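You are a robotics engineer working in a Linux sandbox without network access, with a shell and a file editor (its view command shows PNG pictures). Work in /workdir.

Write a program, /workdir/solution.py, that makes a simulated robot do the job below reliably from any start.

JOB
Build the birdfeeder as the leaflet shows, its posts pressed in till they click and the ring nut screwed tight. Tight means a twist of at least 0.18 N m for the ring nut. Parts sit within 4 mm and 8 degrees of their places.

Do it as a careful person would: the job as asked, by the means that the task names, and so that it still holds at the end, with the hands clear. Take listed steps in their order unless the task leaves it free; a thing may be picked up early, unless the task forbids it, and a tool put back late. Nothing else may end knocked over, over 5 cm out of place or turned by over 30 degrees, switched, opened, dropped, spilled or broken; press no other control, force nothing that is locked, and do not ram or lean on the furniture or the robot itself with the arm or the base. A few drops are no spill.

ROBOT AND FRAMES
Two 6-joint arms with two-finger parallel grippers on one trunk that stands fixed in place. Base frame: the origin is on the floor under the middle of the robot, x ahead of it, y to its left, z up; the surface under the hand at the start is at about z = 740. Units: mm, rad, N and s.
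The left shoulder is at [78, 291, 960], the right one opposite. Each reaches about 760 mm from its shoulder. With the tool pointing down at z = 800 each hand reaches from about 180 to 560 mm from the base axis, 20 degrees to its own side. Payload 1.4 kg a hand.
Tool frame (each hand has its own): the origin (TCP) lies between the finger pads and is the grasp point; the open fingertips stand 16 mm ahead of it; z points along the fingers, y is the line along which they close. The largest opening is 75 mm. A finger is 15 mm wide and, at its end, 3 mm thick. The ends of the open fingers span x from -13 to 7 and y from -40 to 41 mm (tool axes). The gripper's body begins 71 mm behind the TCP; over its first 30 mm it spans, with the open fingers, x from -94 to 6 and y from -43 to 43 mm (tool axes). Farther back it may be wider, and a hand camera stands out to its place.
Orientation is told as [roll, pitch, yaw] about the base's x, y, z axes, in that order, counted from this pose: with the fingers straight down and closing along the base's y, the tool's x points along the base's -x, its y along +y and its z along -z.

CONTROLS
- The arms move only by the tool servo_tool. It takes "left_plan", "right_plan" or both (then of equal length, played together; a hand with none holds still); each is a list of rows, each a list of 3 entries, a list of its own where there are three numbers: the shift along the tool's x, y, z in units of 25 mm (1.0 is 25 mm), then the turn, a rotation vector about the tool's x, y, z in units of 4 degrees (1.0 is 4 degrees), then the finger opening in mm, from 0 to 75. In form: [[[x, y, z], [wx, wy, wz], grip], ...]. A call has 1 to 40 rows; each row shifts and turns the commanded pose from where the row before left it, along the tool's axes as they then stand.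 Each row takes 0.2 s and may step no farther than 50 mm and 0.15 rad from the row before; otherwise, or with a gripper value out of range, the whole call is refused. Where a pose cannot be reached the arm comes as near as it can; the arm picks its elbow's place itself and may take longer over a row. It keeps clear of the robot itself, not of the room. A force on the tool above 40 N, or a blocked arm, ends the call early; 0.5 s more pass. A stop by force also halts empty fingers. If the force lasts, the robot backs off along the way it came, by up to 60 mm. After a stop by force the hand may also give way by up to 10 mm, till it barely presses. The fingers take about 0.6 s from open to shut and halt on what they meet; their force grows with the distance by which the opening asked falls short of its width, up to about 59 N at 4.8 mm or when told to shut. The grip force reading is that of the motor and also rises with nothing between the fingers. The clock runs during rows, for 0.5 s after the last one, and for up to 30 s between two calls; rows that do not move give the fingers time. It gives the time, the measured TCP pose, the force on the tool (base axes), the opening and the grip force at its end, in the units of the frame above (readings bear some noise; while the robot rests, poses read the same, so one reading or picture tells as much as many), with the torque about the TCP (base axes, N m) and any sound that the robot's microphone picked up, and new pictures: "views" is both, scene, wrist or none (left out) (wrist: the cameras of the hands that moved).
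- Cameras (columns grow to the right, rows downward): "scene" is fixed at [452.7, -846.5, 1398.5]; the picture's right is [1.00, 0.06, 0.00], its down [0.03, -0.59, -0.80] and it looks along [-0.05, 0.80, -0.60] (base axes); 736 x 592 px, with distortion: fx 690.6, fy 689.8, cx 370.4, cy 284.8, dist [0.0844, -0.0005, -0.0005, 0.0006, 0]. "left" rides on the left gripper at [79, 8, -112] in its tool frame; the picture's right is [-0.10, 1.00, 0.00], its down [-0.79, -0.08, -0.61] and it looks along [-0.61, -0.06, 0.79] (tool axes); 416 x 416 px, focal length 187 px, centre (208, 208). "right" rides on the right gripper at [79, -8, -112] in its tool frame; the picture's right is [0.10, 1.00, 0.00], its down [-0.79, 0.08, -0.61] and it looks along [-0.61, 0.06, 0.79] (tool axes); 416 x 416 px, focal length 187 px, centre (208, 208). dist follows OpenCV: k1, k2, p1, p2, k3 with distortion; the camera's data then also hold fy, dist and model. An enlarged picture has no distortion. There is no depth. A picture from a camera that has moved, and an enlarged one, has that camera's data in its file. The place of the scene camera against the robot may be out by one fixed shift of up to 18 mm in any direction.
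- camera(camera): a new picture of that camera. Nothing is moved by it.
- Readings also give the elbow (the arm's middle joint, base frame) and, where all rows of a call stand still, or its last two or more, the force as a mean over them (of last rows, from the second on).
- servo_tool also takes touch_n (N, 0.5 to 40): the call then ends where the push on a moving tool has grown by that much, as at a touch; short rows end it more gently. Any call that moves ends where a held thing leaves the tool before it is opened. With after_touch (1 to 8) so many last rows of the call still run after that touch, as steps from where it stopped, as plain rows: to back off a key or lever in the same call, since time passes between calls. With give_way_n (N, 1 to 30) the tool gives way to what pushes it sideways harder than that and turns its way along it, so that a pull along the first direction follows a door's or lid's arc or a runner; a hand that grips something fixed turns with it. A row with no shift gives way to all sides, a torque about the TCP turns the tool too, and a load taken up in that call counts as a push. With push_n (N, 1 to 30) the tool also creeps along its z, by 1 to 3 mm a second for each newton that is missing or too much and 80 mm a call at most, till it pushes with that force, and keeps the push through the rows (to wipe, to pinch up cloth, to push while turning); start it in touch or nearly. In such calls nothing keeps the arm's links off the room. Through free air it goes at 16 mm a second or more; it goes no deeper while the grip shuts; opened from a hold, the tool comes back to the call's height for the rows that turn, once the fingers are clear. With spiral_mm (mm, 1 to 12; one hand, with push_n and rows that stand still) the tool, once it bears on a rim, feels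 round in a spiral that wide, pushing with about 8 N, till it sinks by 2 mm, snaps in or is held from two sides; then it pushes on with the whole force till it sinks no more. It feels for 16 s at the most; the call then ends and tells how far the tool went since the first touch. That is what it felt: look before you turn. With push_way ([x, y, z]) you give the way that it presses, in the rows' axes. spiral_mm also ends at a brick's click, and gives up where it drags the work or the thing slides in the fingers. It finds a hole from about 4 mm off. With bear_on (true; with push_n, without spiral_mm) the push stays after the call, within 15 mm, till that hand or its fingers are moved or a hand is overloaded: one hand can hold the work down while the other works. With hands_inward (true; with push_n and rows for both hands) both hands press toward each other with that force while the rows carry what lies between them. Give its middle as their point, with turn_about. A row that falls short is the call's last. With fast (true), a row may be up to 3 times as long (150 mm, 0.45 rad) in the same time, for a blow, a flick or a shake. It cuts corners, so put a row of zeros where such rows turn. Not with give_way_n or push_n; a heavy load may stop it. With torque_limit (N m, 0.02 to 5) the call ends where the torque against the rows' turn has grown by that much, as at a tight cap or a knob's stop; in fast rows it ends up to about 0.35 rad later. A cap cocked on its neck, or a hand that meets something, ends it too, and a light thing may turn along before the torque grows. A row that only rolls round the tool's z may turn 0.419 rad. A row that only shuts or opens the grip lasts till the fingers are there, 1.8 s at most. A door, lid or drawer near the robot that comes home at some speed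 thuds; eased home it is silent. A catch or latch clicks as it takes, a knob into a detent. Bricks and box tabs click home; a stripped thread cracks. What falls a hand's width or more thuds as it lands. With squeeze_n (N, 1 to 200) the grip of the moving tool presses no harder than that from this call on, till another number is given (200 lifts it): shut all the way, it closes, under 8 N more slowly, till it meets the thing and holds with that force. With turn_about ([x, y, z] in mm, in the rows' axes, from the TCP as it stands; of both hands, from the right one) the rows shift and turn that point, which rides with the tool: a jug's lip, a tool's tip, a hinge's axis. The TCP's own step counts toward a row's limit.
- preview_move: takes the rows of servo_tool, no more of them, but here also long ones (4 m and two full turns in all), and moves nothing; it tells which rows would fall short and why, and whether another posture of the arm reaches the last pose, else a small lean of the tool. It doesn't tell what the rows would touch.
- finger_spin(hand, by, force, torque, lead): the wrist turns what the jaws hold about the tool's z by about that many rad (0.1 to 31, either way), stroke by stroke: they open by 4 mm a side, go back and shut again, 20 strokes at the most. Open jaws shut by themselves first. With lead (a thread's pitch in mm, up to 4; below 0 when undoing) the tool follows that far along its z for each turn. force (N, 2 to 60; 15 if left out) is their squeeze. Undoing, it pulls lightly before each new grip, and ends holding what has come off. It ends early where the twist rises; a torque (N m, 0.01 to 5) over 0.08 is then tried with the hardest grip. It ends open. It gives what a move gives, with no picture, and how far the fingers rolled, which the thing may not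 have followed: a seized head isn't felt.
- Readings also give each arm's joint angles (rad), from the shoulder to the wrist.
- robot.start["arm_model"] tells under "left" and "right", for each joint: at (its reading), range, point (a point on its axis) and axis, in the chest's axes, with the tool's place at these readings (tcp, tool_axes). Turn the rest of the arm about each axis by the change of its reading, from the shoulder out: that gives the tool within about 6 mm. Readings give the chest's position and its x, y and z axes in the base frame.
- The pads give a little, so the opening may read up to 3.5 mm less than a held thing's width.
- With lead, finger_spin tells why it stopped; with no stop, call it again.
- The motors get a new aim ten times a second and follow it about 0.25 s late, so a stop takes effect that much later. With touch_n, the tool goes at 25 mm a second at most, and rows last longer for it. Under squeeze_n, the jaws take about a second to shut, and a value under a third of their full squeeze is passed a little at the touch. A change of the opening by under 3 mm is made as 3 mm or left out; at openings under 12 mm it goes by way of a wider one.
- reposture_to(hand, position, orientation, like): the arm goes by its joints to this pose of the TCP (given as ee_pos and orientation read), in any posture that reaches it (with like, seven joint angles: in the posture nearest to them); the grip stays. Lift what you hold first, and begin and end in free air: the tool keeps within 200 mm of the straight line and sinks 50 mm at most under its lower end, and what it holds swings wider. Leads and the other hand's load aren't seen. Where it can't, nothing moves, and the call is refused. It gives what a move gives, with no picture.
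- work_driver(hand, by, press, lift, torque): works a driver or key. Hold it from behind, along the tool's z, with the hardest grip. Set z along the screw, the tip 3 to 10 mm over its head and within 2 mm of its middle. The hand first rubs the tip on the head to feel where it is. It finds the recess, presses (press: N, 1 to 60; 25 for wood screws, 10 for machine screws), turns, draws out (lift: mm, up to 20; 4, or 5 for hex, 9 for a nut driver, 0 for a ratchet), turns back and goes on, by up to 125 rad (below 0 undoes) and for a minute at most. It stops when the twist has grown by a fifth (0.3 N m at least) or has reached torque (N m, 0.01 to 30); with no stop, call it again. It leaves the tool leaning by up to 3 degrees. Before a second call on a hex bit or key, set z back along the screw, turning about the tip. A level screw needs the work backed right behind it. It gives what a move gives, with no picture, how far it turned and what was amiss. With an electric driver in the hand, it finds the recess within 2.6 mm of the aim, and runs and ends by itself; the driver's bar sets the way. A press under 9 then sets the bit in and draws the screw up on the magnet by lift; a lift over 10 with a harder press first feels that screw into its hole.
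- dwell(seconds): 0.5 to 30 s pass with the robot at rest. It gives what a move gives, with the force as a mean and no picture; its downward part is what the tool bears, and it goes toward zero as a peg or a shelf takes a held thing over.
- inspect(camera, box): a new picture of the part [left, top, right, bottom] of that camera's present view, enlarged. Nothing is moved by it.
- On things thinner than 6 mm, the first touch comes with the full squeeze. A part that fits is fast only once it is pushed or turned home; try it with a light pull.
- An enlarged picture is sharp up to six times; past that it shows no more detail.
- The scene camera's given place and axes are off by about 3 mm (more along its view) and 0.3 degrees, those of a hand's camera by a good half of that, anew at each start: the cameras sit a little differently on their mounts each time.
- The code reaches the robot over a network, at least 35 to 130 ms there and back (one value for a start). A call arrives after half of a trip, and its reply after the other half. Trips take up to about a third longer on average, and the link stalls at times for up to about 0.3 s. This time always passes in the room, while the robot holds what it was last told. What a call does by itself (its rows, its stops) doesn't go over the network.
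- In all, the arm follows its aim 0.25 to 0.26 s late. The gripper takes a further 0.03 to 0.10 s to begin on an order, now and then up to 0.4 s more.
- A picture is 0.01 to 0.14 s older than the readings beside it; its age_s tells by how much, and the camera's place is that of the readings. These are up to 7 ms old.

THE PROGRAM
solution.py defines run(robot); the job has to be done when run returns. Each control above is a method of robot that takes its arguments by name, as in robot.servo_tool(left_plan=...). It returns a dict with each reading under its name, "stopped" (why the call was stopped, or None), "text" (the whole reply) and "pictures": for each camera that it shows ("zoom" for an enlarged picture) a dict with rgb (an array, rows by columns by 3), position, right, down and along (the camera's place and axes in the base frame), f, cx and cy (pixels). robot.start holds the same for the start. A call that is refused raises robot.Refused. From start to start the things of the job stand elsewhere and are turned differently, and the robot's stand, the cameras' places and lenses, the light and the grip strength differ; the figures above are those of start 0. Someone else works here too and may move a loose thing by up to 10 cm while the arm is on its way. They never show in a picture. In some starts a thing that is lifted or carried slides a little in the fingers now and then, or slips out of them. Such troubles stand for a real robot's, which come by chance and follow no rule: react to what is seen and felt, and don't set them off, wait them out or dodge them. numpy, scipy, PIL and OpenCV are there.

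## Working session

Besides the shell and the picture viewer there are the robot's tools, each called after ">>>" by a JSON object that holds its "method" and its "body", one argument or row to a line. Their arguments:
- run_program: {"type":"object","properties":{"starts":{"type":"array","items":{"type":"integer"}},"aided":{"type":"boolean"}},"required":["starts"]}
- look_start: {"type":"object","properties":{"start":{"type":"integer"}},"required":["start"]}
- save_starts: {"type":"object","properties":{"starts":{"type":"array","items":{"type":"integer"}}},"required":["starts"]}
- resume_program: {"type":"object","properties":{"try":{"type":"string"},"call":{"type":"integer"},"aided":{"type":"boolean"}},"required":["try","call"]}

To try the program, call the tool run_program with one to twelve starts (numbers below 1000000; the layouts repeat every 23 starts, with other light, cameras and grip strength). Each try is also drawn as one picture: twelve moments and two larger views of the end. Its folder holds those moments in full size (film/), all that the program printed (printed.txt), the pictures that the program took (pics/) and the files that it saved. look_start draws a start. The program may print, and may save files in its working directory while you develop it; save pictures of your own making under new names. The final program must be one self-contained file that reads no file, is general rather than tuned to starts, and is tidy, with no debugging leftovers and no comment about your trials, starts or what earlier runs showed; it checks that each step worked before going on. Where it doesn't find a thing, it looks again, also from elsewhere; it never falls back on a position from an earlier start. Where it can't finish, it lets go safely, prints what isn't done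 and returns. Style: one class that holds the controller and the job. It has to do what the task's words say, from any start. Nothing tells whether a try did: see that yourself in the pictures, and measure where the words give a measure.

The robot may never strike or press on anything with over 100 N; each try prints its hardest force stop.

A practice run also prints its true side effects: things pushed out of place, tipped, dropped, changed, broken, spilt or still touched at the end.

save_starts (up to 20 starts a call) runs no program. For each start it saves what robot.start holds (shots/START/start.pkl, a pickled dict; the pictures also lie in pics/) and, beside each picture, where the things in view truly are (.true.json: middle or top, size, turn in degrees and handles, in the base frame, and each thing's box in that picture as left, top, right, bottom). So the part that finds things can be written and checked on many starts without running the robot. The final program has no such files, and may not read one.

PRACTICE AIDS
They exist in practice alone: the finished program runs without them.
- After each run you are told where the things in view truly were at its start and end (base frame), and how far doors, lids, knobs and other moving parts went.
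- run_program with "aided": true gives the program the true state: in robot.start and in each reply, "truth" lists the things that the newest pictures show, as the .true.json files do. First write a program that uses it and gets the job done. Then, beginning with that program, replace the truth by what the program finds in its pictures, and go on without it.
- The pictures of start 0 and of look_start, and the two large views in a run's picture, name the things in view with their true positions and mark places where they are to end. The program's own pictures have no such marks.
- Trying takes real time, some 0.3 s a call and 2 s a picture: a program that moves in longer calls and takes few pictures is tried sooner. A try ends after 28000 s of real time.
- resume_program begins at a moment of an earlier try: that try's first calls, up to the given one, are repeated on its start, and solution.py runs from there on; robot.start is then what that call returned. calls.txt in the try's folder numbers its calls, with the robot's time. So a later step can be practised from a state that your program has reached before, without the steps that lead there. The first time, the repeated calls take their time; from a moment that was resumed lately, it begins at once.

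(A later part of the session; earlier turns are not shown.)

>>> {"method": "run_program", "body": {
  "starts": [102,103,104,105,106,107,108,109,110,111,112,115]
}}

```text
start 102: the program ran to its end; ended at 1575 s after 1075 calls; force stops 0; side effects: none; picture: runs/070_start102/film.png
truly, at the start (base frame, mm): birdfeeder base middle [364.0, 47.0, 851.0], turned -92.0 degrees; seed cone middle [273.0, 245.0, 761.0], turned -45.0 degrees; amber pane middle [473.0, -183.0, 798.0], turned -90.0 degrees; bird perch middle [213.0, -82.0, 761.0], turned -97.0 degrees; amber pane middle [473.0, -307.0, 798.0], turned -90.0 degrees; bird perch middle [650.0, -405.0, 761.0], turned 39.0 degrees; amber pane middle [421.0, -183.0, 798.0], turned -90.0 degrees; bird perch middle [258.0, -316.0, 761.0], turned 80.0 degrees; amber pane middle [421.0, -307.0, 798.0], turned -90.0 degrees; bird perch middle [443.0, -466.0, 746.0], turned -177.0 degrees; jelly cup middle [608.0, 107.0, 753.0], turned 29.0 degrees; jelly cup middle [595.0, -9.0, 753.0], turned 57.0 degrees; top frame middle [420.0, 509.0, 746.0], turned 126.0 degrees; birdfeeder roof middle [634.0, 456.0, 773.0], turned -72.0 degrees; roof washer middle [519.0, 160.0, 742.0], turned 99.0 degrees; corner post middle [530.0, -140.0, 812.0], turned -90.0 degrees
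truly, at the end (base frame, mm): birdfeeder base middle [367.0, 43.0, 851.0], turned -92.0 degrees; bird perch middle [371.0, 150.0, 769.0], turned -2.0 degrees; amber pane middle [322.0, 45.0, 818.0], turned 88.0 degrees; bird perch middle [363.0, -64.0, 769.0], turned -2.0 degrees; bird perch middle [474.0, 39.0, 769.0], turned 88.0 degrees; amber pane middle [365.0, -2.0, 818.0], turned -2.0 degrees; bird perch middle [260.0, 46.0, 769.0], turned 88.0 degrees; jelly cup middle [291.0, 126.0, 761.0], turned -51.0 degrees; jelly cup middle [285.0, -34.0, 761.0], turned 112.0 degrees; birdfeeder roof middle [367.0, 43.0, 913.0], turned -93.0 degrees; roof washer middle [367.0, 43.0, 948.0], turned -10.0 degrees; corner post middle [320.0, 0.0, 816.0], turned -92.0 degrees; corner post middle [410.0, -4.0, 816.0], turned -92.0 degrees; corner post middle [324.0, 90.0, 816.0], turned -2.0 degrees; ring nut middle [367.0, 43.0, 973.0], turned 125.0 degrees; parts holder middle [425.0, -245.0, 749.0], turned -90.0 degrees
Setback: the left arm was stopped on its way.
The birdfeeder is built.
EXC

start 103: the program ran to its end; ended at 1467 s after 924 calls; force stops 0; side effects: none; picture: runs/070_start103/film.png
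truly, at the start (base frame, mm): birdfeeder base middle [415.0, 9.0, 851.0], turned -89.0 degrees; seed cone middle [369.0, 177.0, 761.0], turned -167.0 degrees; amber pane middle [428.0, -225.0, 798.0], turned -89.0 degrees; bird perch middle [263.0, -76.0, 761.0], turned 101.0 degrees; amber pane middle [430.0, -349.0, 798.0], turned -89.0 degrees; bird perch middle [544.0, -250.0, 761.0], turned 92.0 degrees; amber pane middle [376.0, -226.0, 798.0], turned -89.0 degrees; bird perch middle [415.0, -504.0, 761.0], turned -79.0 degrees; amber pane middle [378.0, -350.0, 798.0], turned -89.0 degrees; bird perch middle [221.0, -413.0, 761.0], turned 36.0 degrees; jelly cup middle [281.0, 177.0, 753.0], turned 175.0 degrees; jelly cup middle [590.0, 200.0, 753.0], turned 13.0 degrees; top frame middle [298.0, 367.0, 746.0], turned -61.0 degrees; birdfeeder roof middle [533.0, 365.0, 773.0], turned -109.0 degrees; roof washer middle [221.0, 159.0, 742.0], turned -169.0 degrees; corner post middle [484.0, -181.0, 812.0], turned -89.0 degrees
truly, at the end (base frame, mm): birdfeeder base middle [419.0, 7.0, 851.0], turned -89.0 degrees; amber pane middle [374.0, 7.0, 818.0], turned -90.0 degrees; bird perch middle [526.0, 9.0, 769.0], turned 91.0 degrees; amber pane middle [419.0, -38.0, 818.0], turned 1.0 degrees; bird perch middle [420.0, -99.0, 769.0], turned 1.0 degrees; bird perch middle [418.0, 115.0, 769.0], turned 1.0 degrees; bird perch middle [312.0, 6.0, 769.0], turned 91.0 degrees; jelly cup middle [340.0, -73.0, 761.0], turned 160.0 degrees; jelly cup middle [338.0, 86.0, 761.0], turned -20.0 degrees; birdfeeder roof middle [419.0, 7.0, 913.0], turned 180.0 degrees; roof washer middle [419.0, 7.0, 948.0], turned 28.0 degrees; corner post middle [373.0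, 52.0, 816.0], turned 1.0 degrees; corner post middle [464.0, -37.0, 816.0], turned -89.0 degrees; corner post middle [463.0, 53.0, 816.0], turned -89.0 degrees; corner post middle [374.0, -38.0, 816.0], turned -89.0 degrees; ring nut middle [418.0, 8.0, 973.0], turned 157.0 degrees
The birdfeeder is built.

start 104: the program ran to its end; ended at 1478 s after 968 calls; force stops 0; side effects: none; picture: runs/070_start104/film.png
truly, at the start (base frame, mm): birdfeeder base middle [440.0, -37.0, 851.0], turned -88.0 degrees; seed cone middle [606.0, 152.0, 761.0], turned -121.0 degrees; amber pane middle [463.0, -279.0, 798.0], turned -92.0 degrees; bird perch middle [357.0, -267.0, 765.0], turned -92.0 degrees; amber pane middle [458.0, -403.0, 798.0], turned -92.0 degrees; bird perch middle [659.0, -441.0, 761.0], turned -143.0 degrees; amber pane middle [411.0, -277.0, 798.0], turned -92.0 degrees; bird perch middle [230.0, -202.0, 761.0], turned 91.0 degrees; amber pane middle [406.0, -401.0, 798.0], turned -92.0 degrees; bird perch middle [373.0, -562.0, 761.0], turned -23.0 degrees; jelly cup middle [602.0, 35.0, 753.0], turned 63.0 degrees; jelly cup middle [499.0, 166.0, 753.0], turned 129.0 degrees; top frame middle [326.0, 238.0, 746.0], turned 41.0 degrees; birdfeeder roof middle [567.0, 331.0, 773.0], turned -81.0 degrees; roof washer middle [314.0, 453.0, 742.0], turned 149.0 degrees; corner post middle [521.0, -238.0, 812.0], turned -92.0 degrees
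truly, at the end (base frame, mm): birdfeeder base middle [441.0, -35.0, 851.0], turned -88.0 degrees; seed cone middle [441.0, -35.0, 769.0], turned -134.0 degrees; amber pane middle [443.0, -80.0, 818.0], turned -178.0 degrees; bird perch middle [445.0, -141.0, 769.0], turned -179.0 degrees; amber pane middle [396.0, -37.0, 818.0], turned 91.0 degrees; bird perch middle [334.0, -38.0, 769.0], turned -88.0 degrees; amber pane middle [486.0, -34.0, 818.0], turned 92.0 degrees; bird perch middle [439.0, 72.0, 769.0], turned 2.0 degrees; amber pane middle [440.0, 10.0, 818.0], turned 2.0 degrees; bird perch middle [548.0, -31.0, 769.0], turned 92.0 degrees; jelly cup middle [361.0, 41.0, 761.0], turned 95.0 degrees; jelly cup middle [365.0, -116.0, 761.0], turned 160.0 degrees; birdfeeder roof middle [442.0, -35.0, 913.0], turned -89.0 degrees; roof washer middle [442.0, -35.0, 948.0], turned -1.0 degrees; corner post middle [397.0, -81.0, 816.0], turned -89.0 degrees; corner post middle [485.0, 11.0, 816.0], turned -88.0 degrees
The birdfeeder is built.

start 105: the program ran to its end; ended at 1556 s after 982 calls; force stops 0; side effects: none; picture: runs/070_start105/film.png
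truly, at the start (base frame, mm): birdfeeder base middle [417.0, 86.0, 851.0], turned -84.0 degrees; seed cone middle [273.0, 298.0, 761.0], turned -72.0 degrees; amber pane middle [423.0, -183.0, 798.0], turned -90.0 degrees; bird perch middle [365.0, -76.0, 761.0], turned 10.0 degrees; amber pane middle [423.0, -307.0, 798.0], turned -90.0 degrees; bird perch middle [239.0, -257.0, 764.0], turned 142.0 degrees; amber pane middle [371.0, -183.0, 798.0], turned -90.0 degrees; bird perch middle [224.0, -126.0, 761.0], turned -60.0 degrees; amber pane middle [371.0, -307.0, 798.0], turned -90.0 degrees; bird perch middle [466.0, -447.0, 761.0], turned 150.0 degrees; jelly cup middle [432.0, 280.0, 753.0], turned -6.0 degrees; jelly cup middle [209.0, 58.0, 753.0], turned 47.0 degrees; top frame middle [296.0, 458.0, 746.0], turned 173.0 degrees; birdfeeder roof middle [565.0, 435.0, 773.0], turned 148.0 degrees; roof washer middle [205.0, 180.0, 742.0], turned 38.0 degrees; corner post middle [480.0, -140.0, 812.0], turned -90.0 degrees
truly, at the end (base frame, mm): birdfeeder base middle [426.0, 103.0, 851.0], turned -93.0 degrees; amber pane middle [423.0, 58.0, 818.0], turned 177.0 degrees; bird perch middle [532.0, 97.0, 769.0], turned -93.0 degrees; amber pane middle [381.0, 106.0, 818.0], turned -93.0 degrees; bird perch middle [319.0, 110.0, 769.0], turned -93.0 degrees; bird perch middle [432.0, 210.0, 769.0], turned -3.0 degrees; bird perch middle [419.0, -3.0, 769.0], turned 177.0 degrees; jelly cup middle [352.0, 188.0, 761.0], turned 148.0 degrees; birdfeeder roof middle [427.0, 103.0, 913.0], turned 86.0 degrees; roof washer middle [426.0, 103.0, 948.0], turned -161.0 degrees; corner post middle [473.0, 146.0, 816.0], turned -93.0 degrees; corner post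 middle [378.0, 61.0, 816.0], turned -93.0 degrees; corner post middle [468.0, 56.0, 816.0], turned -3.0 degrees; corner post middle [384.0, 151.0, 816.0], turned -93.0 degrees; ring nut middle [425.0, 104.0, 973.0], turned 137.0 degrees; parts holder middle [376.0, -244.0, 749.0], turned -90.0 degrees
The birdfeeder is built.

start 106: the program ran to its end; ended at 1685 s after 1097 calls; force stops 0; side effects: none; picture: runs/070_start106/film.png
truly, at the start (base frame, mm): birdfeeder base middle [340.0, 2.0, 851.0], turned -93.0 degrees; seed cone middle [570.0, -64.0, 761.0], turned -33.0 degrees; amber pane middle [436.0, -226.0, 798.0], turned -77.0 degrees; bird perch middle [331.0, -242.0, 765.0], turned -77.0 degrees; amber pane middle [464.0, -347.0, 798.0], turned -77.0 degrees; bird perch middle [595.0, -216.0, 761.0], turned -100.0 degrees; amber pane middle [385.0, -238.0, 798.0], turned -77.0 degrees; bird perch middle [223.0, -290.0, 746.0], turned -68.0 degrees; amber pane middle [413.0, -358.0, 798.0], turned -77.0 degrees; bird perch middle [306.0, -453.0, 761.0], turned -31.0 degrees; jelly cup middle [522.0, 42.0, 753.0], turned -95.0 degrees; jelly cup middle [557.0, 220.0, 753.0], turned 118.0 degrees; top frame middle [351.0, 336.0, 746.0], turned 27.0 degrees; birdfeeder roof middle [558.0, 450.0, 773.0], turned -102.0 degrees; roof washer middle [632.0, 47.0, 742.0], turned 77.0 degrees; corner post middle [482.0, -171.0, 812.0], turned -77.0 degrees
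truly, at the end (base frame, mm): birdfeeder base middle [342.0, 3.0, 851.0], turned -94.0 degrees; bird perch middle [448.0, -4.0, 769.0], turned 86.0 degrees; bird perch middle [334.0, -103.0, 769.0], turned 176.0 degrees; amber pane middle [338.0, -41.0, 818.0], turned 176.0 degrees; jelly cup middle [258.0, -70.0, 761.0], turned -72.0 degrees; birdfeeder roof middle [341.0, 3.0, 913.0], turned 176.0 degrees; roof washer middle [342.0, 3.0, 948.0], turned 58.0 degrees; corner post middle [383.0, -45.0, 816.0], turned -94.0 degrees; ring nut middle [342.0, 3.0, 973.0], turned -75.0 degrees; parts holder middle [403.0, -297.0, 749.0], turned -77.0 degrees
Setback: the cup does not sit well.
Setback: the left arm was stopped on its way.
Setback: the roof does not slide home.
The birdfeeder is built.
EXC

start 107: the program ran to its end; ended at 1451 s after 1004 calls; force stops 0; side effects: none; picture: runs/070_start107/film.png
truly, at the start (base frame, mm): birdfeeder base middle [485.0, 150.0, 851.0], turned -90.0 degrees; seed cone middle [662.0, 228.0, 761.0], turned -149.0 degrees; amber pane middle [523.0, -83.0, 798.0], turned -90.0 degrees; bird perch middle [672.0, -244.0, 761.0], turned -140.0 degrees; amber pane middle [523.0, -207.0, 798.0], turned -90.0 degrees; bird perch middle [542.0, -371.0, 761.0], turned -104.0 degrees; amber pane middle [471.0, -83.0, 798.0], turned -90.0 degrees; bird perch middle [314.0, 180.0, 761.0], turned 125.0 degrees; amber pane middle [471.0, -207.0, 798.0], turned -90.0 degrees; bird perch middle [309.0, -44.0, 761.0], turned -59.0 degrees; jelly cup middle [529.0, 326.0, 753.0], turned 84.0 degrees; jelly cup middle [310.0, 324.0, 753.0], turned -17.0 degrees; top frame middle [361.0, 537.0, 746.0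], turned -73.0 degrees; birdfeeder roof middle [583.0, 558.0, 773.0], turned 123.0 degrees; roof washer middle [315.0, 270.0, 742.0], turned 3.0 degrees; corner post middle [580.0, -40.0, 812.0], turned -90.0 degrees
truly, at the end (base frame, mm): birdfeeder base middle [476.0, 155.0, 851.0], turned -93.0 degrees; seed cone middle [476.0, 155.0, 769.0], turned -108.0 degrees; amber pane middle [474.0, 110.0, 818.0], turned -2.0 degrees; bird perch middle [370.0, 160.0, 769.0], turned -93.0 degrees; amber pane middle [432.0, 156.0, 818.0], turned -92.0 degrees; bird perch middle [471.0, 48.0, 769.0], turned 177.0 degrees; amber pane middle [521.0, 153.0, 818.0], turned -93.0 degrees; bird perch middle [481.0, 262.0, 769.0], turned 177.0 degrees; amber pane middle [478.0, 200.0, 818.0], turned -3.0 degrees; bird perch middle [583.0, 151.0, 769.0], turned -92.0 degrees; jelly cup middle [401.0, 238.0, 761.0], turned 82.0 degrees; jelly cup middle [393.0, 80.0, 761.0], turned 71.0 degrees; birdfeeder roof middle [477.0, 154.0, 913.0], turned 87.0 degrees; roof washer middle [477.0, 154.0, 948.0], turned 47.0 degrees; corner post middle [519.0, 108.0, 816.0], turned -2.0 degrees; corner post middle [523.0, 198.0, 816.0], turned 178.0 degrees
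The birdfeeder is built.

start 108: the program ran to its end; ended at 1465 s after 945 calls; force stops 0; side effects: none; picture: runs/070_start108/film.png
truly, at the start (base frame, mm): birdfeeder base middle [435.0, -50.0, 851.0], turned -90.0 degrees; seed cone middle [267.0, 51.0, 761.0], turned -95.0 degrees; amber pane middle [483.0, -286.0, 798.0], turned -90.0 degrees; bird perch middle [257.0, -467.0, 761.0], turned -119.0 degrees; amber pane middle [483.0, -410.0, 798.0], turned -90.0 degrees; bird perch middle [350.0, -516.0, 761.0], turned 118.0 degrees; amber pane middle [431.0, -285.0, 798.0], turned -90.0 degrees; bird perch middle [608.0, -260.0, 761.0], turned 85.0 degrees; amber pane middle [431.0, -409.0, 798.0], turned -90.0 degrees; bird perch middle [486.0, -524.0, 761.0], turned -177.0 degrees; jelly cup middle [593.0, 44.0, 753.0], turned -2.0 degrees; jelly cup middle [598.0, -150.0, 753.0], turned -142.0 degrees; top frame middle [290.0, 325.0, 746.0], turned -86.0 degrees; birdfeeder roof middle [497.0, 217.0, 773.0], turned -12.0 degrees; roof washer middle [283.0, 116.0, 742.0], turned 11.0 degrees; corner post middle [541.0, -243.0, 812.0], turned -90.0 degrees
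truly, at the end (base frame, mm): birdfeeder base middle [436.0, -51.0, 851.0], turned -90.0 degrees; amber pane middle [391.0, -50.0, 818.0], turned -90.0 degrees; bird perch middle [543.0, -51.0, 769.0], turned 90.0 degrees; amber pane middle [437.0, -96.0, 818.0], turned 0.0 degrees; bird perch middle [330.0, -50.0, 769.0], turned -90.0 degrees; bird perch middle [436.0, -158.0, 769.0], turned 180.0 degrees; jelly cup middle [357.0, 28.0, 761.0], turned -29.0 degrees; jelly cup middle [358.0, -130.0, 761.0], turned -94.0 degrees; birdfeeder roof middle [437.0, -51.0, 913.0], turned 0.0 degrees; roof washer middle [436.0, -51.0, 948.0], turned -34.0 degrees; corner post middle [481.0, -96.0, 816.0], turned -1.0 degrees; corner post middle [482.0, -6.0, 816.0], turned -90.0 degrees; corner post middle [391.0, -6.0, 816.0], turned -90.0 degrees; corner post middle [391.0, -96.0, 816.0], turned -91.0 degrees; ring nut middle [436.0, -50.0, 973.0], turned 67.0 degrees; parts holder middle [435.0, -347.0, 749.0], turned -90.0 degrees
The birdfeeder is built.

start 109: the program ran to its end; ended at 1503 s after 966 calls; force stops 0; side effects: none; picture: runs/070_start109/film.png
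truly, at the start (base frame, mm): birdfeeder base middle [481.0, 0.0, 851.0], turned -90.0 degrees; seed cone middle [508.0, 186.0, 761.0], turned -112.0 degrees; amber pane middle [490.0, -238.0, 798.0], turned -94.0 degrees; bird perch middle [385.0, -222.0, 765.0], turned -94.0 degrees; amber pane middle [481.0, -362.0, 798.0], turned -94.0 degrees; bird perch middle [610.0, -252.0, 761.0], turned -93.0 degrees; amber pane middle [439.0, -234.0, 798.0], turned -94.0 degrees; bird perch middle [305.0, 75.0, 761.0], turned 126.0 degrees; amber pane middle [429.0, -358.0, 798.0], turned -94.0 degrees; bird perch middle [729.0, -374.0, 761.0], turned -108.0 degrees; jelly cup middle [649.0, 86.0, 753.0], turned 87.0 degrees; jelly cup middle [355.0, 163.0, 753.0], turned -149.0 degrees; top frame middle [367.0, 428.0, 746.0], turned 106.0 degrees; birdfeeder roof middle [578.0, 358.0, 773.0], turned 64.0 degrees; roof washer middle [289.0, 166.0, 742.0], turned 125.0 degrees; corner post middle [551.0, -200.0, 812.0], turned -94.0 degrees
truly, at the end (base frame, mm): birdfeeder base middle [489.0, 0.0, 851.0], turned -89.0 degrees; seed cone middle [489.0, 0.0, 769.0], turned -126.0 degrees; amber pane middle [445.0, 0.0, 818.0], turned -89.0 degrees; bird perch middle [488.0, 106.0, 769.0], turned -179.0 degrees; amber pane middle [490.0, -45.0, 818.0], turned 1.0 degrees; bird perch middle [490.0, -107.0, 769.0], turned -179.0 degrees; amber pane middle [534.0, 0.0, 818.0], turned -89.0 degrees; bird perch middle [596.0, 1.0, 769.0], turned 91.0 degrees; amber pane middle [489.0, 45.0, 818.0], turned 1.0 degrees; bird perch middle [382.0, -1.0, 769.0], turned -89.0 degrees; jelly cup middle [409.0, 77.0, 761.0], turned 103.0 degrees; birdfeeder roof middle [489.0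, -1.0, 913.0], turned 0.0 degrees; roof washer middle [489.0, -1.0, 948.0], turned -160.0 degrees; corner post middle [445.0, -46.0, 816.0], turned -89.0 degrees; corner post middle [535.0, -45.0, 816.0], turned 0.0 degrees; corner post middle [534.0, 45.0, 816.0], turned -91.0 degrees
The birdfeeder is built.

start 110: the program ran to its end; ended at 1493 s after 1044 calls; force stops 0; side effects: none; picture: runs/070_start110/film.png
truly, at the start (base frame, mm): birdfeeder base middle [517.0, 70.0, 851.0], turned -178.0 degrees; seed cone middle [513.0, 254.0, 761.0], turned -97.0 degrees; amber pane middle [500.0, -190.0, 798.0], turned -95.0 degrees; bird perch middle [396.0, -172.0, 765.0], turned -95.0 degrees; amber pane middle [489.0, -314.0, 798.0], turned -95.0 degrees; bird perch middle [623.0, -166.0, 761.0], turned 86.0 degrees; amber pane middle [449.0, -185.0, 798.0], turned -95.0 degrees; bird perch middle [342.0, 35.0, 761.0], turned 124.0 degrees; amber pane middle [437.0, -309.0, 798.0], turned -95.0 degrees; bird perch middle [270.0, -345.0, 761.0], turned -88.0 degrees; jelly cup middle [644.0, 275.0, 753.0], turned -39.0 degrees; jelly cup middle [379.0, 249.0, 753.0], turned 53.0 degrees; top frame middle [304.0, 467.0, 746.0], turned 126.0 degrees; birdfeeder roof middle [503.0, 393.0, 773.0], turned 88.0 degrees; roof washer middle [266.0, 76.0, 742.0], turned -143.0 degrees; corner post middle [561.0, -153.0, 812.0], turned -95.0 degrees
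truly, at the end (base frame, mm): birdfeeder base middle [479.0, 68.0, 851.0], turned 179.0 degrees; amber pane middle [480.0, 113.0, 818.0], turned -1.0 degrees; bird perch middle [480.0, 175.0, 769.0], turned 0.0 degrees; amber pane middle [479.0, 23.0, 818.0], turned 179.0 degrees; bird perch middle [373.0, 69.0, 769.0], turned 89.0 degrees; amber pane middle [524.0, 68.0, 818.0], turned -91.0 degrees; bird perch middle [477.0, -39.0, 769.0], turned -1.0 degrees; amber pane middle [434.0, 69.0, 818.0], turned -91.0 degrees; bird perch middle [586.0, 66.0, 769.0], turned -91.0 degrees; jelly cup middle [402.0, 148.0, 761.0], turned -99.0 degrees; birdfeeder roof middle [479.0, 67.0, 913.0], turned 88.0 degrees; roof washer middle [479.0, 68.0, 948.0], turned -54.0 degrees; corner post middle [525.0, 112.0, 816.0], turned 179.0 degrees; corner post middle [434.0, 24.0, 816.0], turned -91.0 degrees; corner post middle [435.0, 114.0, 816.0], turned -91.0 degrees; corner post middle [524.0, 22.0, 816.0], turned -1.0 degrees
The birdfeeder is built.

start 111: the program ran to its end; ended at 1444 s after 986 calls; force stops 0; side effects: none; picture: runs/070_start111/film.png
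truly, at the start (base frame, mm): birdfeeder base middle [435.0, 0.0, 851.0], turned -90.0 degrees; seed cone middle [511.0, 164.0, 761.0], turned 0.0 degrees; amber pane middle [473.0, -233.0, 798.0], turned -90.0 degrees; bird perch middle [255.0, -106.0, 761.0], turned -140.0 degrees; amber pane middle [473.0, -357.0, 798.0], turned -90.0 degrees; bird perch middle [661.0, -364.0, 761.0], turned -12.0 degrees; amber pane middle [421.0, -233.0, 798.0], turned -90.0 degrees; bird perch middle [613.0, -282.0, 761.0], turned 135.0 degrees; amber pane middle [421.0, -357.0, 798.0], turned -90.0 degrees; bird perch middle [572.0, -511.0, 761.0], turned -165.0 degrees; jelly cup middle [363.0, 167.0, 753.0], turned -31.0 degrees; jelly cup middle [279.0, 1.0, 753.0], turned -97.0 degrees; top frame middle [320.0, 369.0, 746.0], turned -15.0 degrees; birdfeeder roof middle [528.0, 339.0, 773.0], turned -118.0 degrees; roof washer middle [246.0, 56.0, 742.0], turned 175.0 degrees; corner post middle [530.0, -190.0, 812.0], turned -90.0 degrees
truly, at the end (base frame, mm): birdfeeder base middle [437.0, 1.0, 851.0], turned -91.0 degrees; bird perch middle [438.0, 108.0, 769.0], turned 180.0 degrees; bird perch middle [437.0, -106.0, 769.0], turned 180.0 degrees; bird perch middle [544.0, -1.0, 769.0], turned -91.0 degrees; birdfeeder roof middle [436.0, 1.0, 913.0], turned -91.0 degrees; roof washer middle [437.0, 1.0, 948.0], turned 149.0 degrees; corner post middle [483.0, 45.0, 816.0], turned -92.0 degrees; ring nut middle [438.0, 0.0, 973.0], turned -60.0 degrees; parts holder middle [425.0, -295.0, 749.0], turned -90.0 degrees
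Setback: the roof was not where it had been.
The birdfeeder is built.
EXC

start 112: the program ran to its end; ended at 1571 s after 1013 calls; force stops 0; side effects: none; picture: runs/070_start112/film.png
truly, at the start (base frame, mm): birdfeeder base middle [428.0, 15.0, 851.0], turned -90.0 degrees; seed cone middle [532.0, 182.0, 761.0], turned 175.0 degrees; amber pane middle [468.0, -225.0, 798.0], turned -90.0 degrees; bird perch middle [250.0, -331.0, 761.0], turned 68.0 degrees; amber pane middle [468.0, -349.0, 798.0], turned -90.0 degrees; bird perch middle [598.0, -277.0, 761.0], turned -76.0 degrees; amber pane middle [416.0, -225.0, 798.0], turned -90.0 degrees; bird perch middle [312.0, -357.0, 765.0], turned -89.0 degrees; amber pane middle [416.0, -349.0, 798.0], turned -90.0 degrees; bird perch middle [418.0, -516.0, 761.0], turned -175.0 degrees; jelly cup middle [313.0, 224.0, 753.0], turned 88.0 degrees; jelly cup middle [258.0, 152.0, 753.0], turned 43.0 degrees; top frame middle [305.0, 442.0, 746.0], turned 1.0 degrees; birdfeeder roof middle [553.0, 409.0, 773.0], turned -42.0 degrees; roof washer middle [376.0, 293.0, 742.0], turned -18.0 degrees; corner post middle [525.0, -181.0, 812.0], turned -90.0 degrees
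truly, at the end (base frame, mm): birdfeeder base middle [428.0, 14.0, 851.0], turned -90.0 degrees; seed cone middle [428.0, 14.0, 769.0], turned 143.0 degrees; amber pane middle [383.0, 14.0, 818.0], turned -91.0 degrees; bird perch middle [428.0, 121.0, 769.0], turned -1.0 degrees; amber pane middle [427.0, -31.0, 818.0], turned 0.0 degrees; bird perch middle [321.0, 15.0, 769.0], turned 89.0 degrees; amber pane middle [473.0, 14.0, 818.0], turned -90.0 degrees; bird perch middle [427.0, -93.0, 769.0], turned 0.0 degrees; amber pane middle [428.0, 59.0, 818.0], turned 0.0 degrees; bird perch middle [534.0, 14.0, 769.0], turned -90.0 degrees; jelly cup middle [505.0, 92.0, 761.0], turned 148.0 degrees; jelly cup middle [508.0, -67.0, 761.0], turned 83.0 degrees; birdfeeder roof middle [428.0, 13.0, 913.0], turned -92.0 degrees; roof washer middle [428.0, 13.0, 948.0], turned -122.0 degrees; corner post middle [382.0, -31.0, 816.0], turned -90.0 degrees; corner post middle [472.0, -31.0, 816.0], turned -91.0 degrees
The birdfeeder is built.

start 115: the program ran to its end; ended at 1396 s after 935 calls; force stops 0; side effects: none; picture: runs/070_start115/film.png
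truly, at the start (base frame, mm): birdfeeder base middle [435.0, 100.0, 851.0], turned -90.0 degrees; seed cone middle [310.0, 356.0, 761.0], turned 91.0 degrees; amber pane middle [468.0, -137.0, 798.0], turned -91.0 degrees; bird perch middle [251.0, -178.0, 761.0], turned -146.0 degrees; amber pane middle [467.0, -261.0, 798.0], turned -91.0 degrees; bird perch middle [589.0, 35.0, 761.0], turned -104.0 degrees; amber pane middle [416.0, -137.0, 798.0], turned -91.0 degrees; bird perch middle [252.0, 0.0, 761.0], turned -43.0 degrees; amber pane middle [415.0, -261.0, 798.0], turned -91.0 degrees; bird perch middle [654.0, -365.0, 761.0], turned -112.0 degrees; jelly cup middle [609.0, 178.0, 753.0], turned 144.0 degrees; jelly cup middle [259.0, 202.0, 753.0], turned -123.0 degrees; top frame middle [291.0, 491.0, 746.0], turned -169.0 degrees; birdfeeder roof middle [606.0, 424.0, 773.0], turned -77.0 degrees; roof washer middle [252.0, 98.0, 742.0], turned 177.0 degrees; corner post middle [526.0, -95.0, 812.0], turned -91.0 degrees
truly, at the end (base frame, mm): birdfeeder base middle [434.0, 108.0, 851.0], turned -98.0 degrees; amber pane middle [440.0, 153.0, 818.0], turned -8.0 degrees; bird perch middle [539.0, 94.0, 769.0], turned -98.0 degrees; amber pane middle [389.0, 114.0, 818.0], turned -98.0 degrees; bird perch middle [419.0, 2.0, 769.0], turned 172.0 degrees; amber pane middle [478.0, 102.0, 818.0], turned -98.0 degrees; amber pane middle [427.0, 64.0, 818.0], turned 172.0 degrees; bird perch middle [328.0, 123.0, 769.0], turned -98.0 degrees; jelly cup middle [366.0, 198.0, 761.0], turned 91.0 degrees; jelly cup middle [343.0, 42.0, 761.0], turned 19.0 degrees; birdfeeder roof middle [434.0, 108.0, 913.0], turned -98.0 degrees; roof washer middle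 [434.0, 109.0, 948.0], turned -115.0 degrees; corner post middle [485.0, 147.0, 816.0], turned 173.0 degrees; corner post middle [383.0, 70.0, 816.0], turned -8.0 degrees; corner post middle [395.0, 159.0, 816.0], turned -98.0 degrees; corner post middle [472.0, 58.0, 816.0], turned -8.0 degrees
The birdfeeder is built.
EXC
```

```bash
cd /workdir; cp -r src dev/src070; grep -l BUG runs/070_start*/log.txt; grep -h "reply" runs/070_start*/log.txt | sed 's/^[^ ]* [^ ]* [^ ]* *//; s/row [0-9]*/row/' | cut -c1-110 | sort | uniq -c | sort -rn | head -12; grep "caught -> True" runs/070_start*/log.txt; for s in 102 106; do grep "RAISED" runs/070_start$s/log.txt | grep -v "install RAI" | uniq | cut -c1-120; done; cat /tmp/r1.txt /tmp/r2.txt | grep -c "old q"; grep -A1 "old q" /tmp/r1.txt /tmp/r2.txt | grep -v "^--" | cut -c17-170 | sed -n '12,60p' | grep -v "start9[02]" | head -40
```

```text
     47 reply {'heard': 'snap'} []
     21 reply {'stopped': 'stopped in row (left hand): the held thing left the tool; the commanded pose is now the mea
     17 reply {'stopped': "stopped in row (right hand): the force on the tool changed by as much as was asked; the com
     13 reply {'stopped': "stopped in row (left hand): the force on the tool changed by as much as was asked; the comm
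      7 reply {'stopped': 'stopped in row (right hand): the held thing left the tool; the commanded pose is now the me
      4 reply {'stopped': 'stopped in row (left hand): the torque grew by the amount asked; the commanded pose is now 
      1 reply {'stopped': 'stopped in row (right hand): the torque grew by the amount asked; the commanded pose is now
      1 reply {'left hand out of reach, approached as far as the arm can': 'row (row 8: joint 4 at its end (1 is at th
      1 reply {'left hand out of reach, approached as far as the arm can': 'row (row 13: joint 4 at its end (1 is at t
      1 reply {'left hand out of reach, approached as far as the arm can': 'row (row 12: joint 4 at its end (1 is at t
      1 reply {'left hand out of reach, approached as far as the arm can': 'row (row 11: joint 4 at its end (1 is at t
[841 1161s 1500w] line_up RAISED the left arm was stopped on its way
[562 823s 1052w] confirm RAISED the cup does not sit well
[768 1116s 1435w] line_up RAISED the left arm was stopped on its way
[858 1233s 1636w] lower RAISED the roof does not slide home
38
start93 443 pane own start [-1.2  0.3  0.3] old q0.87 71 [ 5.2 -0.9 -5.3] new q0.80 64 [-1.2  0.8  0. ]
inal [-2.4  1.2  1.1  0.6  0.7  0.1]
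start93 677 perch own start [-0.1 -0.6  0.4] old q0.79 50 [ 0.2  1.4 -1.4] new q0.85 53 [-0.2  0.  -2.2]
inal [-0.1 -0.7  0.1  1.2 -0.3  0.1]
start93 763 washer side start [ 0.9 -0.5  2. ] old q0.70 52 [-11.2   4.8  -4.7] new q0.76 34 [ 1.  -1.   2.2]
inal [ 1.  -0.8  1.9 -0.1  0.  -0. ]
start95 279 post own start [ 0.3 -0.   0.1] old q0.72 93 [ 9.8 -0.5  4.6] new q0.76 76 [ 0.5 -0.  -0. ]
inal [ 0.1  0.1  0.6  0.1  0.2 -0. ]
start95 543 perch own start [-0.  -0.5  0.7] old q0.69 37 [ 0.4 -4.5  0.4] new q0.72 31 [ 0.3 -0.6  0.5]
inal [ 0.4 -1.4  0.9  0.2 -0.3 -0.1]
start97 463 cup side start [-0.1 -0.3  0.8] old q0.76 39 [-0.8 -0.1 -0.1] new q0.82 40 [-1.  -2.1  0.9]
inal [-0.1 -0.2  0.6  0.6 -0.   0.1]
start97 557 perch own start [-2.  -0.2  0.9] old q0.78 36 [-4.7 -0.7  4.4] new q0.76 37 [0.4 0.1 3. ]
inal [-2.8 -0.4  3.3 -0.1  0.4 -0.1]
start97 619 perch side start [ 0.1 -1.1  3. ] old q0.78 80 [ 0.8 -2.2  3.1] new q0.84 85 [ 3.6 -3.4  1.2]
inal [ 0.3 -1.8  3.5 -0.4 -0.2 -0.1]
start101 389 pane own start [-0.  -0.5 -1.1] old q0.82 77 [-0.7 -5.3 -3.3] new q0.83 73 [ -1.1 -10.2  -1.8]
inal [-0.5 -0.6 -3.8  0.6  0.1 -0.1]
start101 753 frame side start [0.  0.2 0.8] old q0.66 157 [ -0.3   1.8 -12.4] new q0.88 77 [0.9 1.9 0.9]
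inal [-0.2  0.2  0.8  0.2  0.  -0.1]
inal [-1.6  0.4 -3.2  0.1  0.9  0.1]
inal [-1.8  1.1  3.2 -0.3  0.1  0.1]
inal [ 0.1 -2.4  1.3 -2.5 -0.1 -0.9]
inal [ 0.   0.1  2.3 -0.   0.   0.5]
start94 232 post own start [ 1.2 -0.2 -2.4] old q0.85 96 [ 0.3  0.4 -2.1] new q0.80 72 [ 1.8 -0.1 -3. ]
inal [ 1.1  0.  -2.4  0.1 -0.   0. ]
start94 697 perch own start [-0.6 -3.4  1.2] old q0.69 43 [-0.7 -3.9  1.3] new q0.79 48 [-0.6 -0.8 -0.6]
inal [-0.7 -3.9  1.3 -1.1  0.1 -0.1]
start94 731 frame side start [0.2 0.9 1.8] old q0.65 144 [  2.4  13.7 -12. ] new q0.86 74 [0.6 1.1 1.3]
inal [ 0.2  0.8  1.9 -0.  -0.1 -0.1]
start94 815 washer side start [-0.  0.  1.] old q0.75 43 [ -3.7  -0.5 -17.3] new q0.67 35 [ 0.4 -0.2  0.6]
inal [-0.2  0.   1.2  0.   0.2 -0. ]
start96 606 perch own start [-0.1  1.1  1.4] old q0.94 30 [-0.3  3.2 10.6] new q0.89 41 [ 0.  -2.6 11.2]
inal [ 0.3  1.   1.2 -0.   0.   0.4]
start96 865 nut side start [-0.5 -0.7  0.6] old q0.85 51 [-1.5 -0.7 -0.2] new q0.92 54 [-0.8 -3.5 -0. ]
inal [-1.3 -0.7  1.1 -0.5 -0.5  2.2]
start98 334 post own start [-0.2 -0.   0.6] old q0.69 92 [ -6.2  -0.2 -13.1] new q0.70 87 [ 1.1  0.  -0.5]
inal [ 0.6  0.3  0.3  0.2 -0.2  0. ]
start98 606 perch own start [-1.7 -0.   1.3] old q0.62 29 [-0.  -0.2  0.6] new q0.65 30 [-3.1 -0.6  1.7]
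start98 612 perch own start [-1.4 -0.   1.2] old q0.61 28 [ 0.2 -0.1  0.6] new q0.67 28 [-6.9 -0.5 -4.7]
```

```bash
cd /workdir && cat build.sh && ./build.sh && wc solution.py && wc -l src/*.py && grep -c snap runs/070_start*/log.txt
```

```text
#!/bin/bash
# build.sh [experiment]  -> solution.py
cd /workdir
if [ -z "$1" ]; then cat src/[a-z]_*.py > solution.py; else cat src/[a-z]_*.py dev/tail.py dev/x_$1.py > solution.py; fi
python3 -m py_compile solution.py && wc -l solution.py
2366 solution.py
  2366  15782 128240 solution.py
   198 src/a_geom.py
   278 src/b_models.py
   357 src/c_vision.py
   243 src/d_plan.py
   488 src/e_class.py
   472 src/f_job.py
    90 src/g_nut.py
   240 src/h_main.py
  2366 total
runs/070_start102/log.txt:4
runs/070_start103/log.txt:4
runs/070_start104/log.txt:4
runs/070_start105/log.txt:4
runs/070_start106/log.txt:4
runs/070_start107/log.txt:4
runs/070_start108/log.txt:4
runs/070_start109/log.txt:4
runs/070_start110/log.txt:4
runs/070_start111/log.txt:4
runs/070_start112/log.txt:4
runs/070_start115/log.txt:4
```

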